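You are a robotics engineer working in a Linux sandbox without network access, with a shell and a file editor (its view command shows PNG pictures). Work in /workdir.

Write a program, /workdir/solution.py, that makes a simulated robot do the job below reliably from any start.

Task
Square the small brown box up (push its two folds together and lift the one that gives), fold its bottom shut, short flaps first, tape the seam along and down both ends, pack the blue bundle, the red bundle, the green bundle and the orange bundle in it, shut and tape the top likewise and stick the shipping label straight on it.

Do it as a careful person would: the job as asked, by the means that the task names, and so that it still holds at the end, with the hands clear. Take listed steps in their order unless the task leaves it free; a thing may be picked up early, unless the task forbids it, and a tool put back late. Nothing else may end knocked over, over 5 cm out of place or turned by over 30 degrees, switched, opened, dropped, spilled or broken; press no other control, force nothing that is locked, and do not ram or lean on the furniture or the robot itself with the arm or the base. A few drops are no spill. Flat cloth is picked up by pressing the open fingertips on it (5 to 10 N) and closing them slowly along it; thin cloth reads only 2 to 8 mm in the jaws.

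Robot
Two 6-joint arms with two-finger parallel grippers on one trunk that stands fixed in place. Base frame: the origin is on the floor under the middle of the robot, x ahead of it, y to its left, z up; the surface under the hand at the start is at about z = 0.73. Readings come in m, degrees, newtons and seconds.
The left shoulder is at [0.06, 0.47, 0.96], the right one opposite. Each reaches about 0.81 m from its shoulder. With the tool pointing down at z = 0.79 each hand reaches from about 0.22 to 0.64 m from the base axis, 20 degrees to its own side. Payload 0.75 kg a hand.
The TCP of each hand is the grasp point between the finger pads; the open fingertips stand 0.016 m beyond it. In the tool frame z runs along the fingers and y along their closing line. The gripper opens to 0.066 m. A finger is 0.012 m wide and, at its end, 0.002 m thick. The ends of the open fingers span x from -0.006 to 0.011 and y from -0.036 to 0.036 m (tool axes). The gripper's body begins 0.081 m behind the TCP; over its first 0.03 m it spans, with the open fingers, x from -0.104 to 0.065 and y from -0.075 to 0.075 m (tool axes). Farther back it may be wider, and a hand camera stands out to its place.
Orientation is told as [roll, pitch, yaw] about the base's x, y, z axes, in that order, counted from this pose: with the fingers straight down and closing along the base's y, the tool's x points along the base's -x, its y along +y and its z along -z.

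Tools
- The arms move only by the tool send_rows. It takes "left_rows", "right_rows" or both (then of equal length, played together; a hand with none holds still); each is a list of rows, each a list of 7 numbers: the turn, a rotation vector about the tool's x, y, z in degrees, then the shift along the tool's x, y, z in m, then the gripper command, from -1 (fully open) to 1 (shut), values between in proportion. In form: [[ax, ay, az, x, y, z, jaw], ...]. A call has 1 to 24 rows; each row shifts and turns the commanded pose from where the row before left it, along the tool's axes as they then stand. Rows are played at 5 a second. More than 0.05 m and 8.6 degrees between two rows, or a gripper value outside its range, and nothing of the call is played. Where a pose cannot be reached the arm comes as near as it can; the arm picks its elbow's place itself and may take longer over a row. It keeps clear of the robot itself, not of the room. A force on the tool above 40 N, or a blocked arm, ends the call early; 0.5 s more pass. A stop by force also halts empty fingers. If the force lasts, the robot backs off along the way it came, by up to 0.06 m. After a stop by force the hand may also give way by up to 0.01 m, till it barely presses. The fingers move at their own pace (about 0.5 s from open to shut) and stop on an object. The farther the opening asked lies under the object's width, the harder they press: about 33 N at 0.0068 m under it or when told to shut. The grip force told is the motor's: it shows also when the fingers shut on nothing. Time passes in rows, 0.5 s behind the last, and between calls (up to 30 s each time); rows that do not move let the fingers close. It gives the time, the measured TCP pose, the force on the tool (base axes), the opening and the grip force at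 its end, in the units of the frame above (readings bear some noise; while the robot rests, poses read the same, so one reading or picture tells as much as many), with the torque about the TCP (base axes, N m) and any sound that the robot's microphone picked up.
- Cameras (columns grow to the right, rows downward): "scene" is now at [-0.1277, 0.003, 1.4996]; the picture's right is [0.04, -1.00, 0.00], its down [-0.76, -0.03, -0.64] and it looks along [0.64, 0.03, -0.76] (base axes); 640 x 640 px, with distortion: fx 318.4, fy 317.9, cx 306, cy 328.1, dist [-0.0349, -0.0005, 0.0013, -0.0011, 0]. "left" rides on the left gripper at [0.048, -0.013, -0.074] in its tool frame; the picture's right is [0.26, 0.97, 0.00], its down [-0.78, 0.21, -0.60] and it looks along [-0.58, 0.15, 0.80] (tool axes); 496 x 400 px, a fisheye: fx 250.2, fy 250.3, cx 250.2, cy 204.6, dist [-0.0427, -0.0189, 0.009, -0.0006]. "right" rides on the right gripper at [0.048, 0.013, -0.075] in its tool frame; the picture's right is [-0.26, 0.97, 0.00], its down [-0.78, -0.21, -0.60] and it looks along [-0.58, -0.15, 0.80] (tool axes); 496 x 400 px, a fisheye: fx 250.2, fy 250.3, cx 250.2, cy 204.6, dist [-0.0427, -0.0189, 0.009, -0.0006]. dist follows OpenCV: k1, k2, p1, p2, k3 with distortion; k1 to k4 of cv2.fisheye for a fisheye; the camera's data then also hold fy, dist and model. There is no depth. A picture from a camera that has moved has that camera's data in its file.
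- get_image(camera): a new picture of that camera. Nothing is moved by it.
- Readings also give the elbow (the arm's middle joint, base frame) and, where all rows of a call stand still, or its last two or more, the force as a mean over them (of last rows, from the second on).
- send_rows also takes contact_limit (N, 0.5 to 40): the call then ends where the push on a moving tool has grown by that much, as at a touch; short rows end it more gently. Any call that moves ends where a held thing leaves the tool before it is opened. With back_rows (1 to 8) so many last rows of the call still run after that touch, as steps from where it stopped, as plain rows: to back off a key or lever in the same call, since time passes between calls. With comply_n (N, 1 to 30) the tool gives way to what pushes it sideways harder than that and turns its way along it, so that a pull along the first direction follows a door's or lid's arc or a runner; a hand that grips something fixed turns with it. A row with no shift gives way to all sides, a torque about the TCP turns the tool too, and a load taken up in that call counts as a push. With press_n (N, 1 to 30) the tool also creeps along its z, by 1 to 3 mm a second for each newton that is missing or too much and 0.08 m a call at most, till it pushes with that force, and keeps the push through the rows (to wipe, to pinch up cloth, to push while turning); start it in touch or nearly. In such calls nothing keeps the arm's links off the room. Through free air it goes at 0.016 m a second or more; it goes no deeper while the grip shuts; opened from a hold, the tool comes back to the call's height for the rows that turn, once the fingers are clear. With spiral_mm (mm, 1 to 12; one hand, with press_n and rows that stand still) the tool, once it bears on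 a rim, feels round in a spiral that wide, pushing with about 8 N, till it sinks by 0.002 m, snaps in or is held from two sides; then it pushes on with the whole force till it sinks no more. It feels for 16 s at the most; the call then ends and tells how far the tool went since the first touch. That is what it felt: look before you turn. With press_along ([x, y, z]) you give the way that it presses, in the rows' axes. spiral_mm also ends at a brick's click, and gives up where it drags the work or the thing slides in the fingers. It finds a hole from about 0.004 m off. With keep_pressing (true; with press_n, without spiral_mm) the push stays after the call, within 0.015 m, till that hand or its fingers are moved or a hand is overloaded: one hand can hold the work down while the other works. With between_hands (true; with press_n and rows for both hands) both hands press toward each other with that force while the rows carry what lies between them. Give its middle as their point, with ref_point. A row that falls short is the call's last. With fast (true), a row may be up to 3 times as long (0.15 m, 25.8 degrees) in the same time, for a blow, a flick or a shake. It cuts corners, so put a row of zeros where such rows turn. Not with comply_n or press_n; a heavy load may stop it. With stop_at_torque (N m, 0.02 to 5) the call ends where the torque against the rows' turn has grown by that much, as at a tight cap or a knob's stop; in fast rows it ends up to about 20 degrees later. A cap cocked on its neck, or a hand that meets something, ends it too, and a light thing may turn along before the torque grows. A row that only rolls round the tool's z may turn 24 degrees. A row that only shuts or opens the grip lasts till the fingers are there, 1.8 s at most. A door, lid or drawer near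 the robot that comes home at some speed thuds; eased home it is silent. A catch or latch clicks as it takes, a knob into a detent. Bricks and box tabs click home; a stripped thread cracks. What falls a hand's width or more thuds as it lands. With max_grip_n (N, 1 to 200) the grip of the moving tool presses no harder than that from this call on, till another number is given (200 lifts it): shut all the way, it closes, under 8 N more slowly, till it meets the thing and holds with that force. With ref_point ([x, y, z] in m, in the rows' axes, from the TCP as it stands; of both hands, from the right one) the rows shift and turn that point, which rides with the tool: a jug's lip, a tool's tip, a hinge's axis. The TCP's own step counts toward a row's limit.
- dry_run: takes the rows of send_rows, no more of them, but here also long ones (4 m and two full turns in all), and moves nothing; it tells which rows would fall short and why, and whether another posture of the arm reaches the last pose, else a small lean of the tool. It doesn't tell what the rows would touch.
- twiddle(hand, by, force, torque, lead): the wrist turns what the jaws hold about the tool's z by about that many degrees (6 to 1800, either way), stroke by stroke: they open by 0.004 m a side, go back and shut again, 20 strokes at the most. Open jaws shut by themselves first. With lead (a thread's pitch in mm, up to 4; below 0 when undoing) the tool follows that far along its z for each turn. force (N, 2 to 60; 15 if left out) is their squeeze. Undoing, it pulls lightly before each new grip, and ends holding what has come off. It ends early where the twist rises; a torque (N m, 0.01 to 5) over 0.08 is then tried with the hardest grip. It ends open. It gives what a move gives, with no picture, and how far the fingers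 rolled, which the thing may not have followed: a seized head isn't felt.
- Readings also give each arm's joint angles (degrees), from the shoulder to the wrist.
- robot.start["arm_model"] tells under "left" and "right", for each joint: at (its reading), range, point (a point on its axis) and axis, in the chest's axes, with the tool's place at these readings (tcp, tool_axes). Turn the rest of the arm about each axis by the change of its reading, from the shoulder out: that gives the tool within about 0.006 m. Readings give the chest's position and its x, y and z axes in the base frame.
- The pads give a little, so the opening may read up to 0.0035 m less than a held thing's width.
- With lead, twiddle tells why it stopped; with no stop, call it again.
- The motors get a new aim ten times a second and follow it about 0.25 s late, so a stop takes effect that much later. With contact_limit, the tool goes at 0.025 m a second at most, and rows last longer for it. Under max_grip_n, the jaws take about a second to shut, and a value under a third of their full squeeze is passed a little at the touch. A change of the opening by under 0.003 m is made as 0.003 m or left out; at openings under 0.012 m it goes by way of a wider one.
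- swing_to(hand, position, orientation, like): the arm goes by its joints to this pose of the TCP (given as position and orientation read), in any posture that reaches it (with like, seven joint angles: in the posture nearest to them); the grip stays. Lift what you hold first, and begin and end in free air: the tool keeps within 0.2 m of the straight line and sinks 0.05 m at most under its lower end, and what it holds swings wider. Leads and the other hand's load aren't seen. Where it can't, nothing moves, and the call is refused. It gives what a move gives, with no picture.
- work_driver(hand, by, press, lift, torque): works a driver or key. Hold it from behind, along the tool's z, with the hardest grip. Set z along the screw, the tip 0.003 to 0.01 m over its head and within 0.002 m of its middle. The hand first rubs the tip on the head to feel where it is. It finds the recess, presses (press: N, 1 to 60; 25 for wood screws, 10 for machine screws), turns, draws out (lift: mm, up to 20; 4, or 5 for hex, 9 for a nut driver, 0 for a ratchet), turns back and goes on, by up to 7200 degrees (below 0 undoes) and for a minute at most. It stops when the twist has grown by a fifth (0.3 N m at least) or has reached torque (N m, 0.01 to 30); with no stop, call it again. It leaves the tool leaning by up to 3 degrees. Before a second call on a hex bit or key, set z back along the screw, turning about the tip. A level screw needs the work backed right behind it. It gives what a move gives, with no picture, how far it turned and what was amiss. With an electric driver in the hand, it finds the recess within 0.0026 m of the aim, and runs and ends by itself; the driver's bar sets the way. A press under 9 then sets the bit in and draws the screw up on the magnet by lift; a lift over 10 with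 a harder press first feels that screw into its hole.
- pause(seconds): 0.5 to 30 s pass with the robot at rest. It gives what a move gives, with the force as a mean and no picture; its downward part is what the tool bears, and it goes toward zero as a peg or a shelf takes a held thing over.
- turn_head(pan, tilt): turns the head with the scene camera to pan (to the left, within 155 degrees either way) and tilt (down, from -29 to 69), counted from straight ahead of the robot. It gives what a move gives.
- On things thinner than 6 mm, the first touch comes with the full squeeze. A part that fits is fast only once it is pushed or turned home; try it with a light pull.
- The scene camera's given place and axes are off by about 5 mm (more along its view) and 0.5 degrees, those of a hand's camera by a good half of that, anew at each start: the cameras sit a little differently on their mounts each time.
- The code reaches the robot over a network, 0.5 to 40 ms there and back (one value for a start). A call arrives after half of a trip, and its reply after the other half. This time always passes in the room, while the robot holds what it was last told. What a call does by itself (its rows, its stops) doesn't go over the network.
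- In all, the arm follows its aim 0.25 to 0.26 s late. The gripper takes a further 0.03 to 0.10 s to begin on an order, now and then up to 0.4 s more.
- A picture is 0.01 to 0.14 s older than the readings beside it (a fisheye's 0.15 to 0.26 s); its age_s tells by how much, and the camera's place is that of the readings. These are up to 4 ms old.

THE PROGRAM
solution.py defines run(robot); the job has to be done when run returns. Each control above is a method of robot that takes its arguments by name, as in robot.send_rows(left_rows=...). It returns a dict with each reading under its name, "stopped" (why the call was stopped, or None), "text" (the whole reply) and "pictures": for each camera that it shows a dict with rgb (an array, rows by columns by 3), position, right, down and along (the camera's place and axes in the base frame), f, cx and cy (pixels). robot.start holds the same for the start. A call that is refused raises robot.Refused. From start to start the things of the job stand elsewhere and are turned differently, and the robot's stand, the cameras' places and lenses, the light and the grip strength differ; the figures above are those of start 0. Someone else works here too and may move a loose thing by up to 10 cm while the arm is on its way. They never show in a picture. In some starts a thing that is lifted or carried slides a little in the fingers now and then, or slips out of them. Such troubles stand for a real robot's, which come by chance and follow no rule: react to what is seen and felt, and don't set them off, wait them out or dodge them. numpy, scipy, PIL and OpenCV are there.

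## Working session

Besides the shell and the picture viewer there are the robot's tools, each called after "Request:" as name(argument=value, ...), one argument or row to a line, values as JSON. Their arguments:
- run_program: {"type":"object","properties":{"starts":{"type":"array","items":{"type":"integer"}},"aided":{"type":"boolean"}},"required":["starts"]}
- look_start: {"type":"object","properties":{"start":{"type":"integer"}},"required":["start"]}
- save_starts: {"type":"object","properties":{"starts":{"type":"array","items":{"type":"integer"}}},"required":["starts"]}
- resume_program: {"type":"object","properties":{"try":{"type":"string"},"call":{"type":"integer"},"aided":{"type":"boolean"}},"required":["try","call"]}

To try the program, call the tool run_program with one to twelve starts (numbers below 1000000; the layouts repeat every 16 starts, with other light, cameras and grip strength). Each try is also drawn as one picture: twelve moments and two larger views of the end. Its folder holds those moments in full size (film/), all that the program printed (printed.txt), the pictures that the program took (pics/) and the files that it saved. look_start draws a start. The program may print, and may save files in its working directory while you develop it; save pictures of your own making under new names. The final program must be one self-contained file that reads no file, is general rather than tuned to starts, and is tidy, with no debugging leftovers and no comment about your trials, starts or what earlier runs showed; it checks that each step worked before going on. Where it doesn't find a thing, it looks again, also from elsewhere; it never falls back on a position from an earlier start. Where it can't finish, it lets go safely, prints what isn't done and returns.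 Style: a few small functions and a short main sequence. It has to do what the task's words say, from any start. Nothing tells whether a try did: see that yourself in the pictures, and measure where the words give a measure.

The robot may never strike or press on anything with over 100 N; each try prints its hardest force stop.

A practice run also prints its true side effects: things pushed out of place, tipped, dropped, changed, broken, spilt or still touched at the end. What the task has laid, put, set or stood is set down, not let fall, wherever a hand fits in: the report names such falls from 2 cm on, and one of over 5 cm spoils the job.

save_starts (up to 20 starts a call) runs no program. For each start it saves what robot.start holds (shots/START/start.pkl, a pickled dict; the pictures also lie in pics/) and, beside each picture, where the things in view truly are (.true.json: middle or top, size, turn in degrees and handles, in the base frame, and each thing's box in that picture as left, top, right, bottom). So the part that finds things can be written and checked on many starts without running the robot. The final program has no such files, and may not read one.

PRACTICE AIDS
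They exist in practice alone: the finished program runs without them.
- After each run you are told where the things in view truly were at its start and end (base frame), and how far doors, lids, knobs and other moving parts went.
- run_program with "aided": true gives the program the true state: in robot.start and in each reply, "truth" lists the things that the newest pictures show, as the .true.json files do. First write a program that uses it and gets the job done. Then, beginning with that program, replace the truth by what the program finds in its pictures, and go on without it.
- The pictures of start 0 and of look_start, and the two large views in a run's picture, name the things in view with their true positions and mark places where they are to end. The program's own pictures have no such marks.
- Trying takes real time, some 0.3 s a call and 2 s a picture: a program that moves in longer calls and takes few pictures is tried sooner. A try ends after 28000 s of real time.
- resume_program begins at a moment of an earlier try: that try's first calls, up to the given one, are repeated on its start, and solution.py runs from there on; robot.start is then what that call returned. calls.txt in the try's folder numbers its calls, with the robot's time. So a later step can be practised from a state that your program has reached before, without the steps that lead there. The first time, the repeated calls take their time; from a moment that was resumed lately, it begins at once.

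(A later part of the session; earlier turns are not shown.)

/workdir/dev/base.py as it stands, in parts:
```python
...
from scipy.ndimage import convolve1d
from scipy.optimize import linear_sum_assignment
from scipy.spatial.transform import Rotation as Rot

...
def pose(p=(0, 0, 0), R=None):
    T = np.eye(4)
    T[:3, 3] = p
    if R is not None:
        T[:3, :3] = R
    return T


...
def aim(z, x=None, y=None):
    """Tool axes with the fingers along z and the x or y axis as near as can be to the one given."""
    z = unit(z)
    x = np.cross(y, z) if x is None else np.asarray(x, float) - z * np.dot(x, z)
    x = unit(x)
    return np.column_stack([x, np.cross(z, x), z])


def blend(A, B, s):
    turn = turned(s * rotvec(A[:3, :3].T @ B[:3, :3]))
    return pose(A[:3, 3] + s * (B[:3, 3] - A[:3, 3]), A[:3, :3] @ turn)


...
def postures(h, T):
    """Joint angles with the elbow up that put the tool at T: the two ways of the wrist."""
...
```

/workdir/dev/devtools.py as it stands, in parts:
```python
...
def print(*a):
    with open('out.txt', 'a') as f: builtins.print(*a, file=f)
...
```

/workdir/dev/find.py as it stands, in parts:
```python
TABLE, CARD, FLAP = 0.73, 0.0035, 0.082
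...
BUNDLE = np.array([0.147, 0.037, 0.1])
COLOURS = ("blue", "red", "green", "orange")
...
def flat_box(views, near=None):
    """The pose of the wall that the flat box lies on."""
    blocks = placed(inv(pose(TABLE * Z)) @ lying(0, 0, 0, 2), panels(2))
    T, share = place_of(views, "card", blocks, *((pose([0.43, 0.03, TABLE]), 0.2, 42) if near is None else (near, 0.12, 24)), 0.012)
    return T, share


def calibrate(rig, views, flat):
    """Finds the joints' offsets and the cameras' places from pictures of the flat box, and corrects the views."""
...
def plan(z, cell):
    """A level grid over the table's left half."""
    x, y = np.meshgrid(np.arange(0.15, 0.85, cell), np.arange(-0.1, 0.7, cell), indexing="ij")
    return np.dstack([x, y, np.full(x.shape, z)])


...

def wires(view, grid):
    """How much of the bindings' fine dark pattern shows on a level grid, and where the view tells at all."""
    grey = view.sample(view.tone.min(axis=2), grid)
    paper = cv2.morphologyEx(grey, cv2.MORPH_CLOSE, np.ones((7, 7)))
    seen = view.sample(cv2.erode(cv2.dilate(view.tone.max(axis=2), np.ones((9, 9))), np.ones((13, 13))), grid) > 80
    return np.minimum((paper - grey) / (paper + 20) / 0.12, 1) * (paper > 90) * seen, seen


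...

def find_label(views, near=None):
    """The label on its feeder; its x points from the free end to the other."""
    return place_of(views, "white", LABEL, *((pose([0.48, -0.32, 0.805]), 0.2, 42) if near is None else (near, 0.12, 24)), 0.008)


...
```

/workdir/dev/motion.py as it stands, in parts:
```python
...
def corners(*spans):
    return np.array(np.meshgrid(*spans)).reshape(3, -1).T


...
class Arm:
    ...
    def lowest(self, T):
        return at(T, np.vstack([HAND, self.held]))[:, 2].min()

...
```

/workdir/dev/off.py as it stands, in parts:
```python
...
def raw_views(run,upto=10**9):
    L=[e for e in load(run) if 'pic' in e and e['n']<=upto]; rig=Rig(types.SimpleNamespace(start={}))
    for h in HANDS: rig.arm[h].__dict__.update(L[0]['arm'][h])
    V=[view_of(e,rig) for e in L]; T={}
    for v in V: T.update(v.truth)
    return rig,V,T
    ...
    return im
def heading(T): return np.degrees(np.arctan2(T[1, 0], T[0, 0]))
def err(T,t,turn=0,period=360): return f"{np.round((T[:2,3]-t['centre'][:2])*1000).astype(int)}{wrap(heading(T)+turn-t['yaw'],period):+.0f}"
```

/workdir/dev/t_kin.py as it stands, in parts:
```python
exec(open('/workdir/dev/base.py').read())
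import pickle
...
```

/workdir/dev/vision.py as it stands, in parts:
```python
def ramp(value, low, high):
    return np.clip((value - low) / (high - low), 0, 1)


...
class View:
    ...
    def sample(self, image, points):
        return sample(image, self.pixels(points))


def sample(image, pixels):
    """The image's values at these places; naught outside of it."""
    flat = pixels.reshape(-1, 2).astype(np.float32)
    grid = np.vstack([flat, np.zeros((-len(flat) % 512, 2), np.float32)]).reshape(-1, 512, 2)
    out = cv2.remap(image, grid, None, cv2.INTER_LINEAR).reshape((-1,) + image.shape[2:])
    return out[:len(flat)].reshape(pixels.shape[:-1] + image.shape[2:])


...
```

View /tmp/m.png

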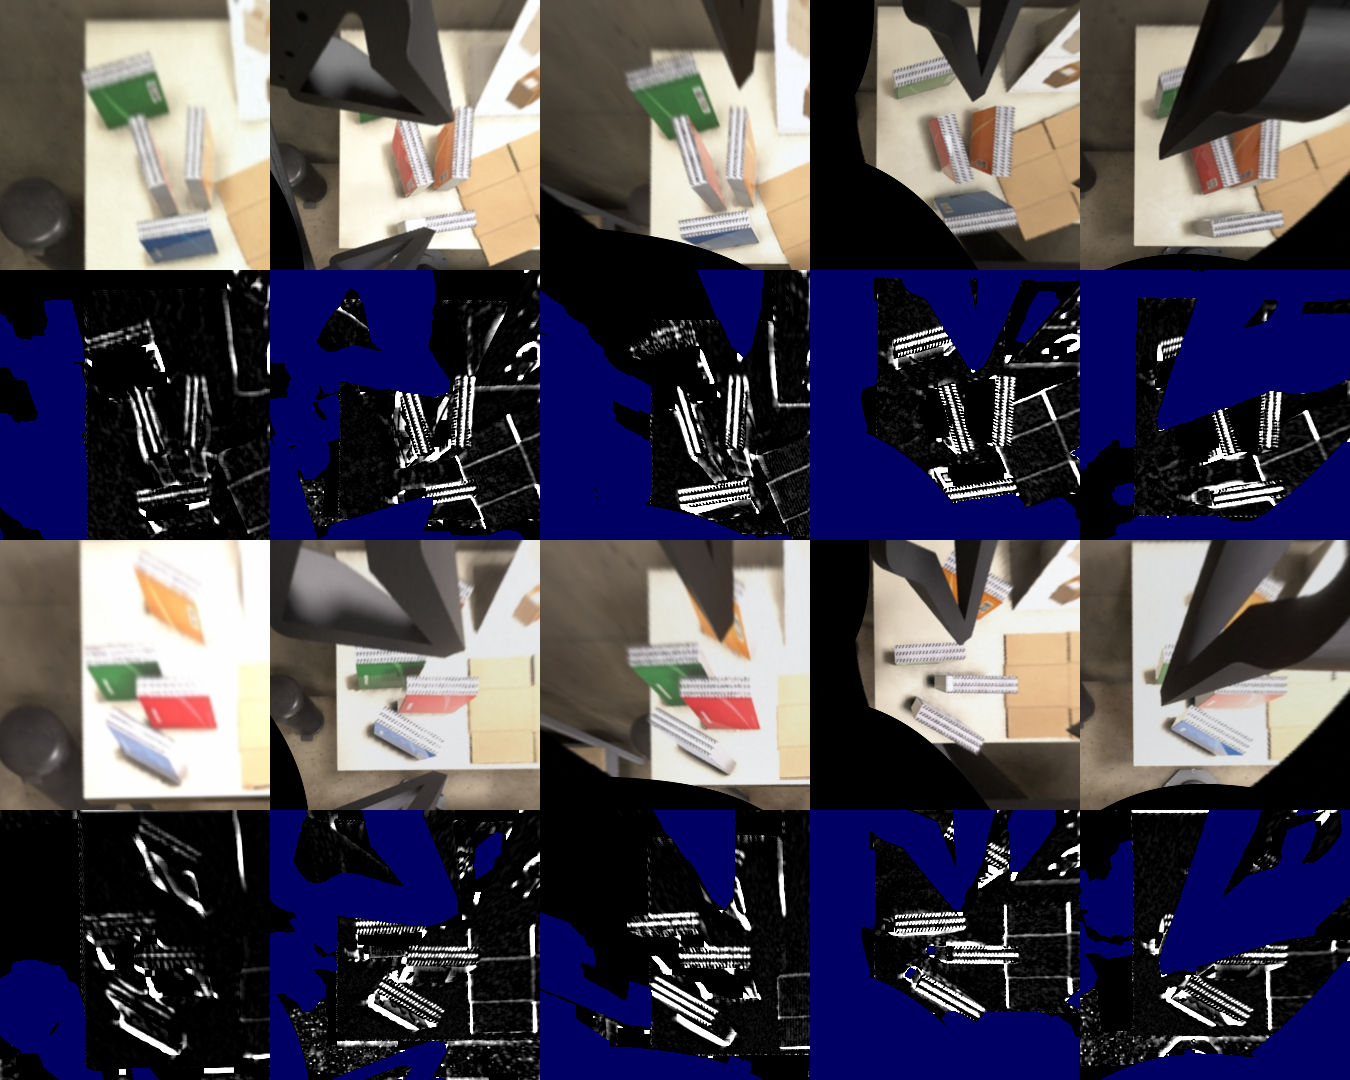

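```bash
cd /workdir; python3 - <<'E'
s=open('dev/find.py').read()
a=s.index("def wires("); b=s.index("def find_label")
s=s[:a]+'''def wires(views):
    """How much of the bindings' fine dark pattern the views show at the height of the bundles' tops."""
    grid, found, told = plan(TABLE + BUNDLE[2], 0.002), 0, 0.1
    for view in views:
        tone = view.sample(view.tone, grid)
        grey = tone.max(axis=2)
        paper = cv2.morphologyEx(grey, cv2.MORPH_CLOSE, np.ones((5, 5)))
        seen = view.sample(cv2.erode(cv2.dilate(view.tone.max(axis=2), np.ones((9, 9))), np.ones((13, 13))), grid) > 80
        trust = seen * ((view.T[2, 3] - grid[..., 2]) / np.linalg.norm(grid - view.T[:3, 3], axis=2)) ** 3
        found = found + trust * ramp((paper - grey) / (paper + 20), 0.01, 0.12) * ramp(tone.min(axis=2) / (grey + 1), 0.65, 0.8) * (paper > 90)
        told = told + trust
    return (found / told).astype(np.float32)


def frame(half, step):
    """Points just inside of a rectangle and just outside of it."""
    ticks = np.array([[a, b] for t in np.linspace(-0.85, 0.85, 5) for a, b in ((t, 1), (t, -1), (1, t), (-1, t))])
    return np.array([ticks * (half - step), ticks * (half + step)])


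def likely_bundles(views, pattern, middle, reach, turns, step):
    """For each colour the best score on a grid of poses, and that pose."""
    ticks = np.arange(-reach, reach + step / 2, step)
    places, pattern = middle + corners(ticks, ticks, 0), cv2.GaussianBlur(pattern, (0, 0), step / 0.004)
    colours = [np.dstack([view.like(colour) for colour in COLOURS]) for view in views]
    face = np.insert(frame(BUNDLE[::2] / 2, max(step, 0.004)), 1, 0, axis=2)
    rows, rim = corners(np.linspace(-0.07, 0.07, 15), (-0.012, 0, 0.012), 0), np.insert(frame(BUNDLE[:2] / 2, 0.003 + step / 2)[1], 2, 0, axis=1)
    scores = []
    for R in (rot(Z, turn) for turn in turns):
        on, off = (sample(pattern, ((places[:, None] + p @ R.T)[..., 1::-1] - [-0.1, 0.15]) / 0.002).mean(axis=1) for p in (rows, rim))
        covers = 0
        for view, like in zip(views, colours):
            near = places + np.sign((view.T[:3, 3] - places) @ R[:, 1])[:, None] * R[:, 1] * BUNDLE[1] / 2
            covers = covers + np.tanh(3 * -np.diff(view.sample(like, near[:, None, None] + face @ R.T), axis=1)[:, 0]).mean(axis=1)
        scores.append((0.3 + on - 0.7 * off)[:, None] * np.maximum(covers / len(views) + 0.05, 0))
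    best = [np.unravel_index(s.argmax(), s.shape) + (s.max(),) for s in np.moveaxis(scores, 2, 0)]
    return {colour: (score, pose(places[j], rot(Z, turns[i]))) for colour, (i, j, score) in zip(COLOURS, best)}


def find_bundles(views, colours):
    """The poses of those of these bundles that are seen standing on the table."""
    pattern, found = wires(views), {}
    rough = likely_bundles(views, pattern, np.array([0.5, 0.3, TABLE + BUNDLE[2] / 2]), 0.3, np.arange(0, 180, 12), 0.012)
    for colour in colours:
        T = rough[colour][1]
        for reach, turn, step in ((0.02, 3, 0.004), (0.0045, 1, 0.0015)):
            score, T = likely_bundles(views, pattern, T[:3, 3], reach, heading(T) + turn * np.arange(-4, 5), step)[colour]
        if score > 0.0:
            found[colour] = T; SC[colour]=score
    return found


'''+s[b:]
open('dev/find.py','w').write(s)
s=open('dev/base.py').read()
s=s.replace("from scipy.optimize import linear_sum_assignment\n","").replace("def blend(",'''def heading(T):
    return np.degrees(np.arctan2(T[1, 0], T[0, 0]))


def blend(''')
open('dev/base.py','w').write(s)
E
cat > /tmp/t1.py <<'E'
exec(open('/workdir/dev/off.py').read())
SC={}
for s in (0,3,10,11,12,25):
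    rig,V,T=raw_views(f'068_start{s}')
    F,sh=flat_box(V[:1]); F,sh2=calibrate(rig,V[:-1],F); V[-1].T=V[0].T
    for sel in ([0,1,3,4,5],[0,4],[0]):
        t0=time.time(); B=find_bundles([V[i] for i in sel],COLOURS)
        print(s,sel,*[k[0]+err(b,T[k+' bundle'],0,180)+f' {SC[k]:.2f}' for k,b in B.items()],'t',round(time.time()-t0,1))
E
python3 /tmp/t1.py
```

```text
0 [0, 1, 3, 4, 5] b[-7 -1]-1 0.21 r[-9 -2]-1 0.21 g[-11  -5]-1 0.27 o[-13   1]-4 0.16 t 1.1
0 [0, 4] b[-2  2]-3 0.24 r[  9 -98]-20 0.17 g[-13  -1]+0 0.38 o[-4  1]+0 0.17 t 0.4
0 [0] b[3 3]+0 0.27 r[16  7]+0 0.04 g[-11  -1]-1 0.29 o[ -48 -111]-65 0.07 t 0.2
3 [0, 1, 3, 4, 5] b[ 0 -1]+0 0.21 r[0 1]+1 0.28 g[-1 -1]+0 0.34 o[-4  1]+0 0.21 t 0.9
3 [0, 4] b[ 0 -1]-1 0.23 r[0 1]+3 0.40 g[-1  1]+0 0.29 o[-4  1]+0 0.30 t 0.4
3 [0] b[ 0 -1]-1 0.35 r[-1  0]+2 0.44 g[-1  0]+1 0.35 o[-256 -262]+52 0.09 t 0.2
10 [0, 1, 3, 4, 5] b[-5  3]+1 0.24 r[-7  4]+0 0.33 g[-9  3]-1 0.27 o[-14   2]+0 0.08 t 0.9
10 [0, 4] b[-4  5]+0 0.16 r[-6  6]+1 0.32 g[-9  4]-1 0.22 o[-10   7]+0 0.15 t 0.4
10 [0] b[-7  3]+0 0.18 r[-6  6]+1 0.32 g[-9  5]-2 0.19 o[ 7 11]-1 0.14 t 0.2
11 [0, 1, 3, 4, 5] b[-1 -6]-1 0.07 r[ 1 -3]+1 0.37 g[ 0 -3]+0 0.39 o[ 0 -2]+1 0.37 t 1.0
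11 [0, 4] b[-3 -9]+0 0.11 r[4 0]+0 0.26 g[ 1 -1]+1 0.24 o[-1 -1]+2 0.29 t 0.4
11 [0] b[-3 -9]+0 0.19 r[-1 -2]+0 0.41 g[0 0]+0 0.29 o[-1  0]+1 0.27 t 0.2
12 [0, 1, 3, 4, 5] b[-2 -2]-1 0.18 r[-3  0]-1 0.31 g[9 3]-1 0.23 o[-292  -81]-6 0.08 t 0.9
12 [0, 4] b[-1 -2]-1 0.20 r[-3 -2]-1 0.22 g[-3  0]+1 0.26 o[-345 -147]+81 0.07 t 0.4
12 [0] b[10  7]+0 0.33 r[-4 -3]-1 0.31 g[-3  0]+0 0.26 o[-345 -147]+82 0.08 t 0.2
25 [0, 1, 3, 4, 5] b[ 1 -4]-2 0.11 r[2 1]+1 0.21 g[-1 -2]-2 0.18 o[ 4 -3]-6 0.08 t 1.0
25 [0, 4] b[17  2]-1 0.10 r[6 0]+3 0.13 g[-10   0]+1 0.10 o[ 4 -5]-9 0.09 t 0.4
25 [0] b[14  1]-1 0.13 r[-8 -6]+3 0.16 g[ 29 -21]+19 0.09 o[  81 -174]+52 0.07 t 0.2
```

```bash
cd /workdir; cat > /tmp/t2.py <<'E'
exec(open('/workdir/dev/off.py').read())
arm=Arm('left')
for c,t in (((.47,.30,1.11),(.48,.30,.8)),((.42,.09,1.09),(.48,.30,.8)),((.42,.52,1.09),(.48,.30,.8))):
    for f in (1,-1):
        R=aim(np.subtract(t,c),y=f*X)@rot(Y,9); T=pose(c,R)@pose([-.048,0,.075])
        print(c,f,np.round(T[:3,3],2),round(arm.lowest(T),3),[np.round(q).astype(int).tolist() for q in postures('left',T) if q[4]>0])
E
python3 /tmp/t2.py; cat dev/e23.py | head -30; grep -n "" runs/062_start15/out.txt | cut -c1-150 | sed -n 1,40p
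```

```text
(0.47, 0.3, 1.11) 1 [0.47 0.26 1.03] 1.01 [[30, 23, 65, -9, 95, -60]]
(0.47, 0.3, 1.11) -1 [0.47 0.34 1.03] 1.01 [[14, 12, 81, 8, 83, 103]]
(0.42, 0.09, 1.09) 1 [0.43 0.11 1.  ] 0.985 []
(0.42, 0.09, 1.09) -1 [0.43 0.17 1.05] 1.022 [[49, 36, 43, -27, 113, 128]]
(0.42, 0.52, 1.09) 1 [0.43 0.44 1.05] 1.024 [[-11, -2, 100, 30, 79, -102]]
(0.42, 0.52, 1.09) -1 [0.43 0.5  1.  ] 0.984 [[-27, 8, 103, 45, 86, 55]]
def run(robot):
    r = resume(robot,'042',224); want=pose([0.384,-0.087,0.874],rot(Z,141))
    box=locate(r,want)
    fold(r,box,LONG,dict(left=-1,right=1),LONG_FOLD); r.call('pause',seconds=15); rise(r,0.07,*HANDS); park(r); note(r)
    G,H=take_gun(r); box=locate(r,want)
    pts=[(-.16,0.02,-10),(-.16,-.05,-10),(-.11,0,-10),(0,0,-10),(.1,0,45),(.125,0,64),(.125,-.055,64)]
    r.enter('right',[gun_at(box,*p)@inv(H) for p in pts]); H=gun_held(r,truth(r)); r.mem=dict(G=G,H=H,box=box)
    d=box[:3,0]; way=[tip(at(box,[0.085,0,LID+z]),aim(leaning(d,25),x=d)) for z in (0.08,-0.012)]
    r.grip(left=-1); r.enter('left',way); r.settle('left'); r.move(left=way[1],speed=0.05); note(r)
    def go(*pts,speed=0.04):
        r.move(right=[gun_at(box,*p)@inv(H) for p in pts],speed=speed,spin=20); roller(r,box,str(pts[-1]))
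    go((-.15,-.055,-10)); r.settle('right'); go((-.11,-.055,-10)); go((-.11,-.005,-10)); go((-.117,.005,-10),(-.112,.008,-10),(-.10,.006,-10),(-.08,.003,-10),speed=0.02); go((0.0,0.002,-10))
    rise(r,0.06,'left')
    def way(flip,k):
        R=rot(box[:3,1],k)@aim(leaning(-box[:3,1],30),y=flip*box[:3,1])
        return [tip(at(box,[-0.03,-0.06-out,LID+z]),R) for out,z in ((0.03,0.06),(0,0.02),(0,-0.012))]
    w=easiest('left',(way(f,k) for k in (0,10,20) for f in (-1,1))); print(w[0])
    r.move(left=shifted(r.goal('left'),-0.09*box[:3,1])); r.grip(left=1); r.enter('left',w); r.move(left=w[1:],speed=0.05); note(r)
    go((.05,.002,15)); go((.10,.003,45))
1:[[ 0.6229 -0.      0.7823  0.0364]
2: [-0.     -1.     -0.     -0.0204]
3: [ 0.7823 -0.     -0.6229  0.0352]
4: [ 0.      0.      0.      1.    ]]
5:   SOUND 768 ['heard: rip']
6:[769] (-0.128, -0.054, -10) roller [-121.   -5.  -50.] tilt -9 box=[ 0.388 -0.075  0.792] az=148 Z=[0. 0. 1.] th=87.9 Bt90 ft90 lt90 rt90 | l[0 2 6]
7:   SOUND 770 ['heard: rip']
8:[771] (-0.128, -0.01, -10) roller [-119.   -5.   -9.] tilt -9 box=[ 0.388 -0.075  0.792] az=148 Z=[0. 0. 1.] th=87.9 Bt90 ft90 lt90 rt90 | l[0 2 6] 
9:[773] (-0.128, -0.008, -10) roller [-126.   -3.   -6.] tilt -10 box=[ 0.388 -0.075  0.792] az=148 Z=[0. 0. 1.] th=87.9 Bt90 ft90 lt90 rt90 | l[0 2 6
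10:[775] (-0.128, 0.017, -10) roller [-126.   -2.   17.] tilt -10 box=[ 0.388 -0.075  0.792] az=148 Z=[0. 0. 1.] th=87.9 Bt90 ft90 lt90 rt90 | l[0 2 6
11:[777] (-0.104, 0.017, -10) roller [-107.   -1.   18.] tilt -10 box=[ 0.388 -0.075  0.792] az=148 Z=[0. 0. 1.] th=87.9 Bt90 ft90 lt90 rt90 | l[0 2 6
12:   SOUND 778 ['heard: rip']
13:[779] (-0.104, 0.0115, -10) roller [-107.    2.   14.] tilt -10 box=[ 0.388 -0.075  0.792] az=148 Z=[0. 0. 1.] th=87.9 Bt90 ft90 lt90 rt90 | l[0 2 
14:   SOUND 780 ['heard: rip, rip']
15:[781] (0.0, 0.0115, -10) roller [ 3.  2. 12.] tilt -10 box=[ 0.388 -0.075  0.792] az=148 Z=[0. 0. 1.] th=87.9 Bt90 ft90 lt90 rt90 | l[1 2 6] r[-1 -
16:   SOUND 785 ['heard: rip, rip']
17:[786] (0.05, 0.0115, 15) roller [53. -0. 13.] tilt 14 box=[ 0.388 -0.075  0.792] az=148 Z=[0. 0. 1.] th=87.9 Bt90 ft90 lt90 rt90 | l[1 0 4] r[ 1 -1
18:   SOUND 787 ['heard: rip, rip']
19:[788] (0.105, 0.0115, 50) roller [109.   7.   5.] tilt 49 box=[ 0.388 -0.075  0.792] az=148 Z=[0. 0. 1.] th=87.9 Bt90 ft90 lt90 rt90 | l[1 0 4] r[ 
20:[790] (0.132, 0.0115, 66) roller [141.   9. -18.] tilt 64 box=[ 0.388 -0.075  0.792] az=148 Z=[0. 0. 1.] th=87.9 Bt90 ft90 lt90 rt90 | l[1 0 4] r[ 
21:   SOUND 791 ['heard: rip']
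22:[792] (0.128, -0.01, 66) roller [124.   3. -26.] tilt 64 box=[ 0.388 -0.075  0.792] az=148 Z=[0. 0. 1.] th=87.9 Bt90 ft90 lt90 rt90 | l[1 0 4] r[11
23:   SOUND 793 ['heard: rip, snap, rip']
24:[794] (0.128, -0.055, 66) roller [123.   4. -70.] tilt 64 box=[ 0.388 -0.075  0.792] az=148 Z=[0. 0. 1.] th=87.9 Bt90 ft90 lt90 rt90 | l[1 0 4] r[1
25:[796] (0.128, -0.055, 58) roller [119.   4. -68.] tilt 56 box=[ 0.388 -0.075  0.792] az=148 Z=[0. 0. 1.] th=87.9 Bt90 ft90 lt90 rt90 | l[1 0 4] r[1
26:[798] (0.132, -0.055, 50) roller [119.   3. -66.] tilt 49 box=[ 0.388 -0.075  0.792] az=148 Z=[0. 0. 1.] th=87.9 Bt90 ft90 lt90 rt90 | l[1 0 4] r[2
27:   SOUND 799 ['heard: snap']
28:[800] (0.138, -0.055, 42) roller [125.   1. -61.] tilt 41 box=[ 0.388 -0.075  0.792] az=148 Z=[0. 0. 1.] th=87.9 Bt90 ft90 lt90 rt90 | l[1 0 4] r[1
29:[802] (0.15, -0.055, 40) roller [156.   5. -62.] tilt 39 box=[ 0.388 -0.075  0.792] az=148 Z=[0. 0. 1.] th=87.9 Bt90 ft90 lt90 rt90 | l[1 0 4] r[ 1
30:[804] (0.17, -0.045, 40) roller [177.   3. -50.] tilt 39 box=[ 0.388 -0.075  0.792] az=148 Z=[0. 0. 1.] th=87.9 Bt90 ft90 lt90 rt90 | l[1 0 4] r[ 0
31:[806] (0.18, 0.03, 30) roller [189.   2.  23.] tilt 29 box=[ 0.388 -0.075  0.792] az=148 Z=[0. 0. 1.] th=87.9 Bt90 ft90 lt90 rt90 | l[1 0 4] r[-1 -
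32:[810] taped [ 0.388 -0.075  0.792] az148   Bt90 ft90 lt90 rt90 l[0 0 1] r[-1 -1  1]
```

```bash
cd /workdir; ls runs/014_start15 runs/012_start15; for r in 013 014; do echo == $r; sed -n '/^def hook/,$p' runs/${r}_start15/solution.py 2>/dev/null | tail -22; done; cut -c1-130 runs/014_start15/out.txt | awk 'NR%1==0' | grep -v "^   truth" | head -40; cut -c1-130 runs/012_start15/out.txt | grep -v "^   truth" | tail -22
```

```text
runs/012_start15:
calls.txt
film
film.png
log.pkl
out.txt
pics
printed.txt
solution.py

runs/014_start15:
calls.txt
film
film.png
log.pkl
out.txt
pics
printed.txt
solution.py
== 013
def hook(h, p, a=14, half=0.033):
    s=SIDE[h]; R=rpy([s*a,0,0])
    return pose(np.array(p)-R@np.array([0.003,-s*half,0.016]),R)
def walls(t): return t['left wall']['now'] if 'left wall' in t else 180-t['back wall']['now']
def run(robot):
    r = resume(robot,'012',84)
    x=0.425; yl=0.120; yr=-0.265; zl=0.7316; zr=0.7404
    def go(th,push,roll,half=0.033,rr=14):
        c,s=np.cos(np.radians(th)),np.sin(np.radians(th))
        r.arm['left'].jaw=1-2*half/0.033
        r.move(left=hook('left',[x-0.6*push,yl-push,zl],roll,half), right=hook('right',[x-0.5*push,yr+push+0.165*(1-c),zr+0.165*s],rr),speed=0.04)
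        t=truth(r); print(th,walls(t)); brief(t); show(r)
    go(7,0.035,18); go(11,0.022,22); go(15,0.015,25); r.picture('right')
    go(18,0.012,25,0.022); go(20,0.012,22,0.011); go(22,0.012,20,0.0); go(30,0.010,20,0); go(40,0.008,20,0);r.picture('right'); go(50,0.008,20,0)
    go(60,0.006,22,0); r.picture('right')
    go(50,0.0,22,0); go(40,0.0,22,0); go(30,-0.005,22,0)
== 014
def hook(h, p, a=14, half=0.033):
    s=SIDE[h]; R=rpy([s*a,0,0])
    return pose(np.array(p)-R@np.array([0.003,-s*half,0.016]),R)
def walls(t): return t['left wall']['now'] if 'left wall' in t else 180-t['back wall']['now']
def run(robot):
    r = resume(robot,'012',84)
    x=0.425; yl=0.120; yr=-0.265; zl=0.7316; zr=0.7404
    def go(th,push,roll,half=0.033,rr=14):
        c,s=np.cos(np.radians(th)),np.sin(np.radians(th))
        r.arm['left'].jaw=1-2*half/0.033
        r.move(left=hook('left',[x-0.6*push,yl-push,zl],roll,half), right=hook('right',[x-0.5*push,yr+push+0.165*(1-c),zr+0.165*s],rr),speed=0.04)
        t=truth(r); print(th,walls(t)); brief(t); show(r)
    go(7,0.042,18); go(11,0.04,22); go(15,0.04,25); go(20,0.036,28)
    go(23,0.032,25,0.022); go(26,0.03,22,0.011); go(30,0.025,20,0.0); go(40,0.018,20,0);r.picture('right'); go(50,0.012,20,0)
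    go(60,0.008,22,0); r.picture('right')
    go(50,0.0,22,0); go(40,0.0,22,0); go(30,-0.005,22,0)
7 6.8
[86]  l p=[0.43  0.089 0.754] err=[27 37 -3] 3.8d F=[ 7 11  5] o=0.0661 q=[42 45 82 16 43 34]
[86]  r p=[ 0.423 -0.231  0.777] err=[ 16 -37  -7] 3.2d F=[  2 -16  -6] o=0.0661 q=[ 29  30 106  17  39  19]
11 10.8
[88]  l p=[0.43  0.091 0.756] err=[26 36 -3] 3.6d F=[ 5 13  7] o=0.0661 q=[40 44 86 22 39 27]
[88]  r p=[ 0.422 -0.229  0.789] err=[ 14 -35  -7] 3.2d F=[  0 -16  -4] o=0.0661 q=[ 29  29 105  16  41  20]
15 15.4
[90]  l p=[0.43  0.094 0.758] err=[27 37 -2] 3.5d F=[ 5 13  7] o=0.0661 q=[39 43 88 28 37 20]
[90]  r p=[ 0.422 -0.226  0.802] err=[ 14 -35  -5] 3.1d F=[ -1 -18  -2] o=0.0661 q=[ 29  27 105  15  43  21]
20 20.5
[92]  l p=[0.431 0.095 0.759] err=[25 33 -2] 2.9d F=[ 4 15  7] o=0.0661 q=[38 42 91 36 35 12]
[92]  r p=[ 0.424 -0.222  0.816] err=[ 14 -31  -5] 2.8d F=[ -2 -16  -3] o=0.0661 q=[ 30  26 103  14  45  22]
23 16.3
[94]  l p=[0.433 0.103 0.757] err=[25 28  2] 3.2d F=[-1 12  4] o=0.0473 q=[38 42 91 32 35 16]
[94]  r p=[ 0.425 -0.224  0.822] err=[ 13 -32  -6] 2.7d F=[ -2 -14  -5] o=0.066 q=[ 29  25 103  14  46  22]
26 5.9
[96]  l p=[0.434 0.111 0.753] err=[24 25  2] 2.8d F=[ 4 10  7] o=0.0262 q=[38 42 91 28 36 19]
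[96]  r p=[ 0.427 -0.224  0.83 ] err=[ 14 -34  -6] 2.9d F=[ -2 -17  -4] o=0.0661 q=[ 29  25 102  14  48  22]
30 31.6
[98]  l p=[0.435 0.122 0.753] err=[22 21  6] 2.6d F=[8 4 4] o=0.0 q=[37 41 91 25 36 21]
[98]  r p=[ 0.426 -0.21   0.845] err=[ 10 -20  -1] 1.5d F=[ 0 -8 -2] o=0.066 q=[ 31  24 101  14  49  23]
40 42.7
[100]  l p=[0.434 0.122 0.753] err=[17 15  7] 2.1d F=[6 4 3] o=0.0 q=[37 41 92 26 36 19]
[100]  r p=[ 0.425 -0.191  0.871] err=[  6 -10   1] 0.8d F=[ 0 -6 -3] o=0.066 q=[33 23 97 14 53 25]
50 51.7
[103]  l p=[0.434 0.122 0.753] err=[13  8  7] 1.7d F=[7 0 3] o=0.0 q=[37 41 92 26 36 18]
[103]  r p=[ 0.425 -0.172  0.891] err=[ 3 -6  0] 0.7d F=[-1 -5 -4] o=0.066 q=[35 22 93 13 57 28]
60 60.1
[105]  l p=[0.434 0.123 0.753] err=[10  5  7] 1.6d F=[ 7 -2  3] o=0.0 q=[36 41 93 30 35 14]
[105]  r p=[ 0.426 -0.151  0.907] err=[ 2 -5  0] 0.6d F=[-7 -9  1] o=0.066 q=[37 24 88 12 61 31]
50 48.4
[108]  l p=[0.431 0.125 0.752] err=[ 3 -1  5] 1.1d F=[ 5 -4  0] o=0.0 q=[36 41 94 31 35 12]
[108]  r p=[ 0.428 -0.178  0.891] err=[0 0 1] 0.5d F=[7 4 0] o=0.066 q=[34 23 93 13 57 27]
40 27.5
[110]  l p=[0.43  0.125 0.752] err=[ 2 -1  5] 1.0d F=[ 4 -4 -1] o=0.0 q=[36 41 94 31 35 12]
[110]  r p=[ 0.428 -0.198  0.87 ] err=[0 1 0] 0.5d F=[ 7  5 -2] o=0.066 q=[31 22 98 15 53 23]
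30 16.5
[112]  l p=[0.43  0.128 0.751] err=[-1 -3  5] 0.7d F=[ 2 -4 -1] o=0.0 q=[36 41 94 32 36 11]
[112]  r p=[ 0.429 -0.217  0.849] err=[-1  3  2] 0.9d F=[1 2 3] o=0.066 q=[ 29  23 101  16  49  18]
[27]  r p=[ 0.422 -0.233  0.763] err=[ 17 -41 -11] 3.8d F=[  3 -18  -6] o=0.0661 q=[ 28  32 105  17  38  18]
[34] at l p=[0.427 0.095 0.755] err=[-1 -2  1] 0.6d F=[ 1 -1 -1] o=0.066 q=[42 45 83 15 44 31]
[34] at r p=[ 0.429 -0.242  0.761] err=[1 1 0] 0.4d F=[-4 -2  2] o=0.066 q=[ 26  33 106  22  37   9]
0.731090703263799 0.7373815170902694 2.0
[44]  l p=[0.431 0.087 0.751] err=[30 40 -3] 4.3d F=[-9 27 11] o=0.0661 q=[43 47 78 11 47 39]
[44]  r p=[ 0.427 -0.232  0.757] err=[ 22 -40  -3] 3.9d F=[ -2 -22  10] o=0.0661 q=[ 28  33 105  18  36  17]
[46]  l p=[0.432 0.087 0.751] err=[31 40 -3] 4.3d F=[-8 26 11] o=0.0661 q=[43 47 78 11 47 39]
[46]  r p=[ 0.422 -0.232  0.762] err=[ 16 -40 -11] 3.8d F=[  3 -18  -6] o=0.0661 q=[ 29  33 105  17  38  18]
[53] at l p=[0.428 0.099 0.758] err=[0 1 1] 0.4d F=[ 0 -1  1] o=0.066 q=[41 44 83 15 44 32]
[53] at r p=[ 0.427 -0.244  0.761] err=[-1 -1  0] 0.2d F=[-1  0  0] o=0.066 q=[ 26  32 107  21  37   9]
0.733590703263799 0.7373815170902694 2.0
[63]  l p=[0.431 0.087 0.754] err=[30 40 -3] 4.4d F=[-10  27  13] o=0.0661 q=[43 47 79 11 47 40]
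[63]  r p=[ 0.426 -0.232  0.758] err=[ 20 -41  -2] 3.9d F=[ -5 -24  12] o=0.0661 q=[ 28  33 105  18  37  18]
[65]  l p=[0.432 0.087 0.754] err=[31 40 -3] 4.3d F=[-8 27 13] o=0.0661 q=[43 47 78 11 47 40]
[65]  r p=[ 0.422 -0.232  0.762] err=[ 16 -40 -11] 4.0d F=[  2 -19  -6] o=0.0661 q=[ 29  33 105  17  38  19]
[72] at l p=[0.428 0.098 0.755] err=[0 1 0] 0.2d F=[-1  0  0] o=0.066 q=[41 44 83 15 44 31]
[72] at r p=[ 0.429 -0.243  0.764] err=[1 0 1] 0.2d F=[ 6  3 -4] o=0.066 q=[ 26  32 106  21  37  10]
0.731590703263799 0.7403815170902694 2.0
[82]  l p=[0.43  0.088 0.752] err=[29 41 -3] 4.1d F=[-8 26 13] o=0.0661 q=[43 47 79 11 47 39]
[82]  r p=[ 0.426 -0.232  0.764] err=[ 21 -40   0] 3.4d F=[ -6 -25  12] o=0.0661 q=[ 28  32 106  17  37  18]
[84]  l p=[0.43  0.087 0.752] err=[29 40 -3] 4.1d F=[-9 25 12] o=0.0661 q=[43 47 79 11 47 39]
[84]  r p=[ 0.424 -0.231  0.768] err=[ 18 -39  -8] 3.5d F=[  6 -19  -6] o=0.0661 q=[ 29  32 105  17  38  19]
```

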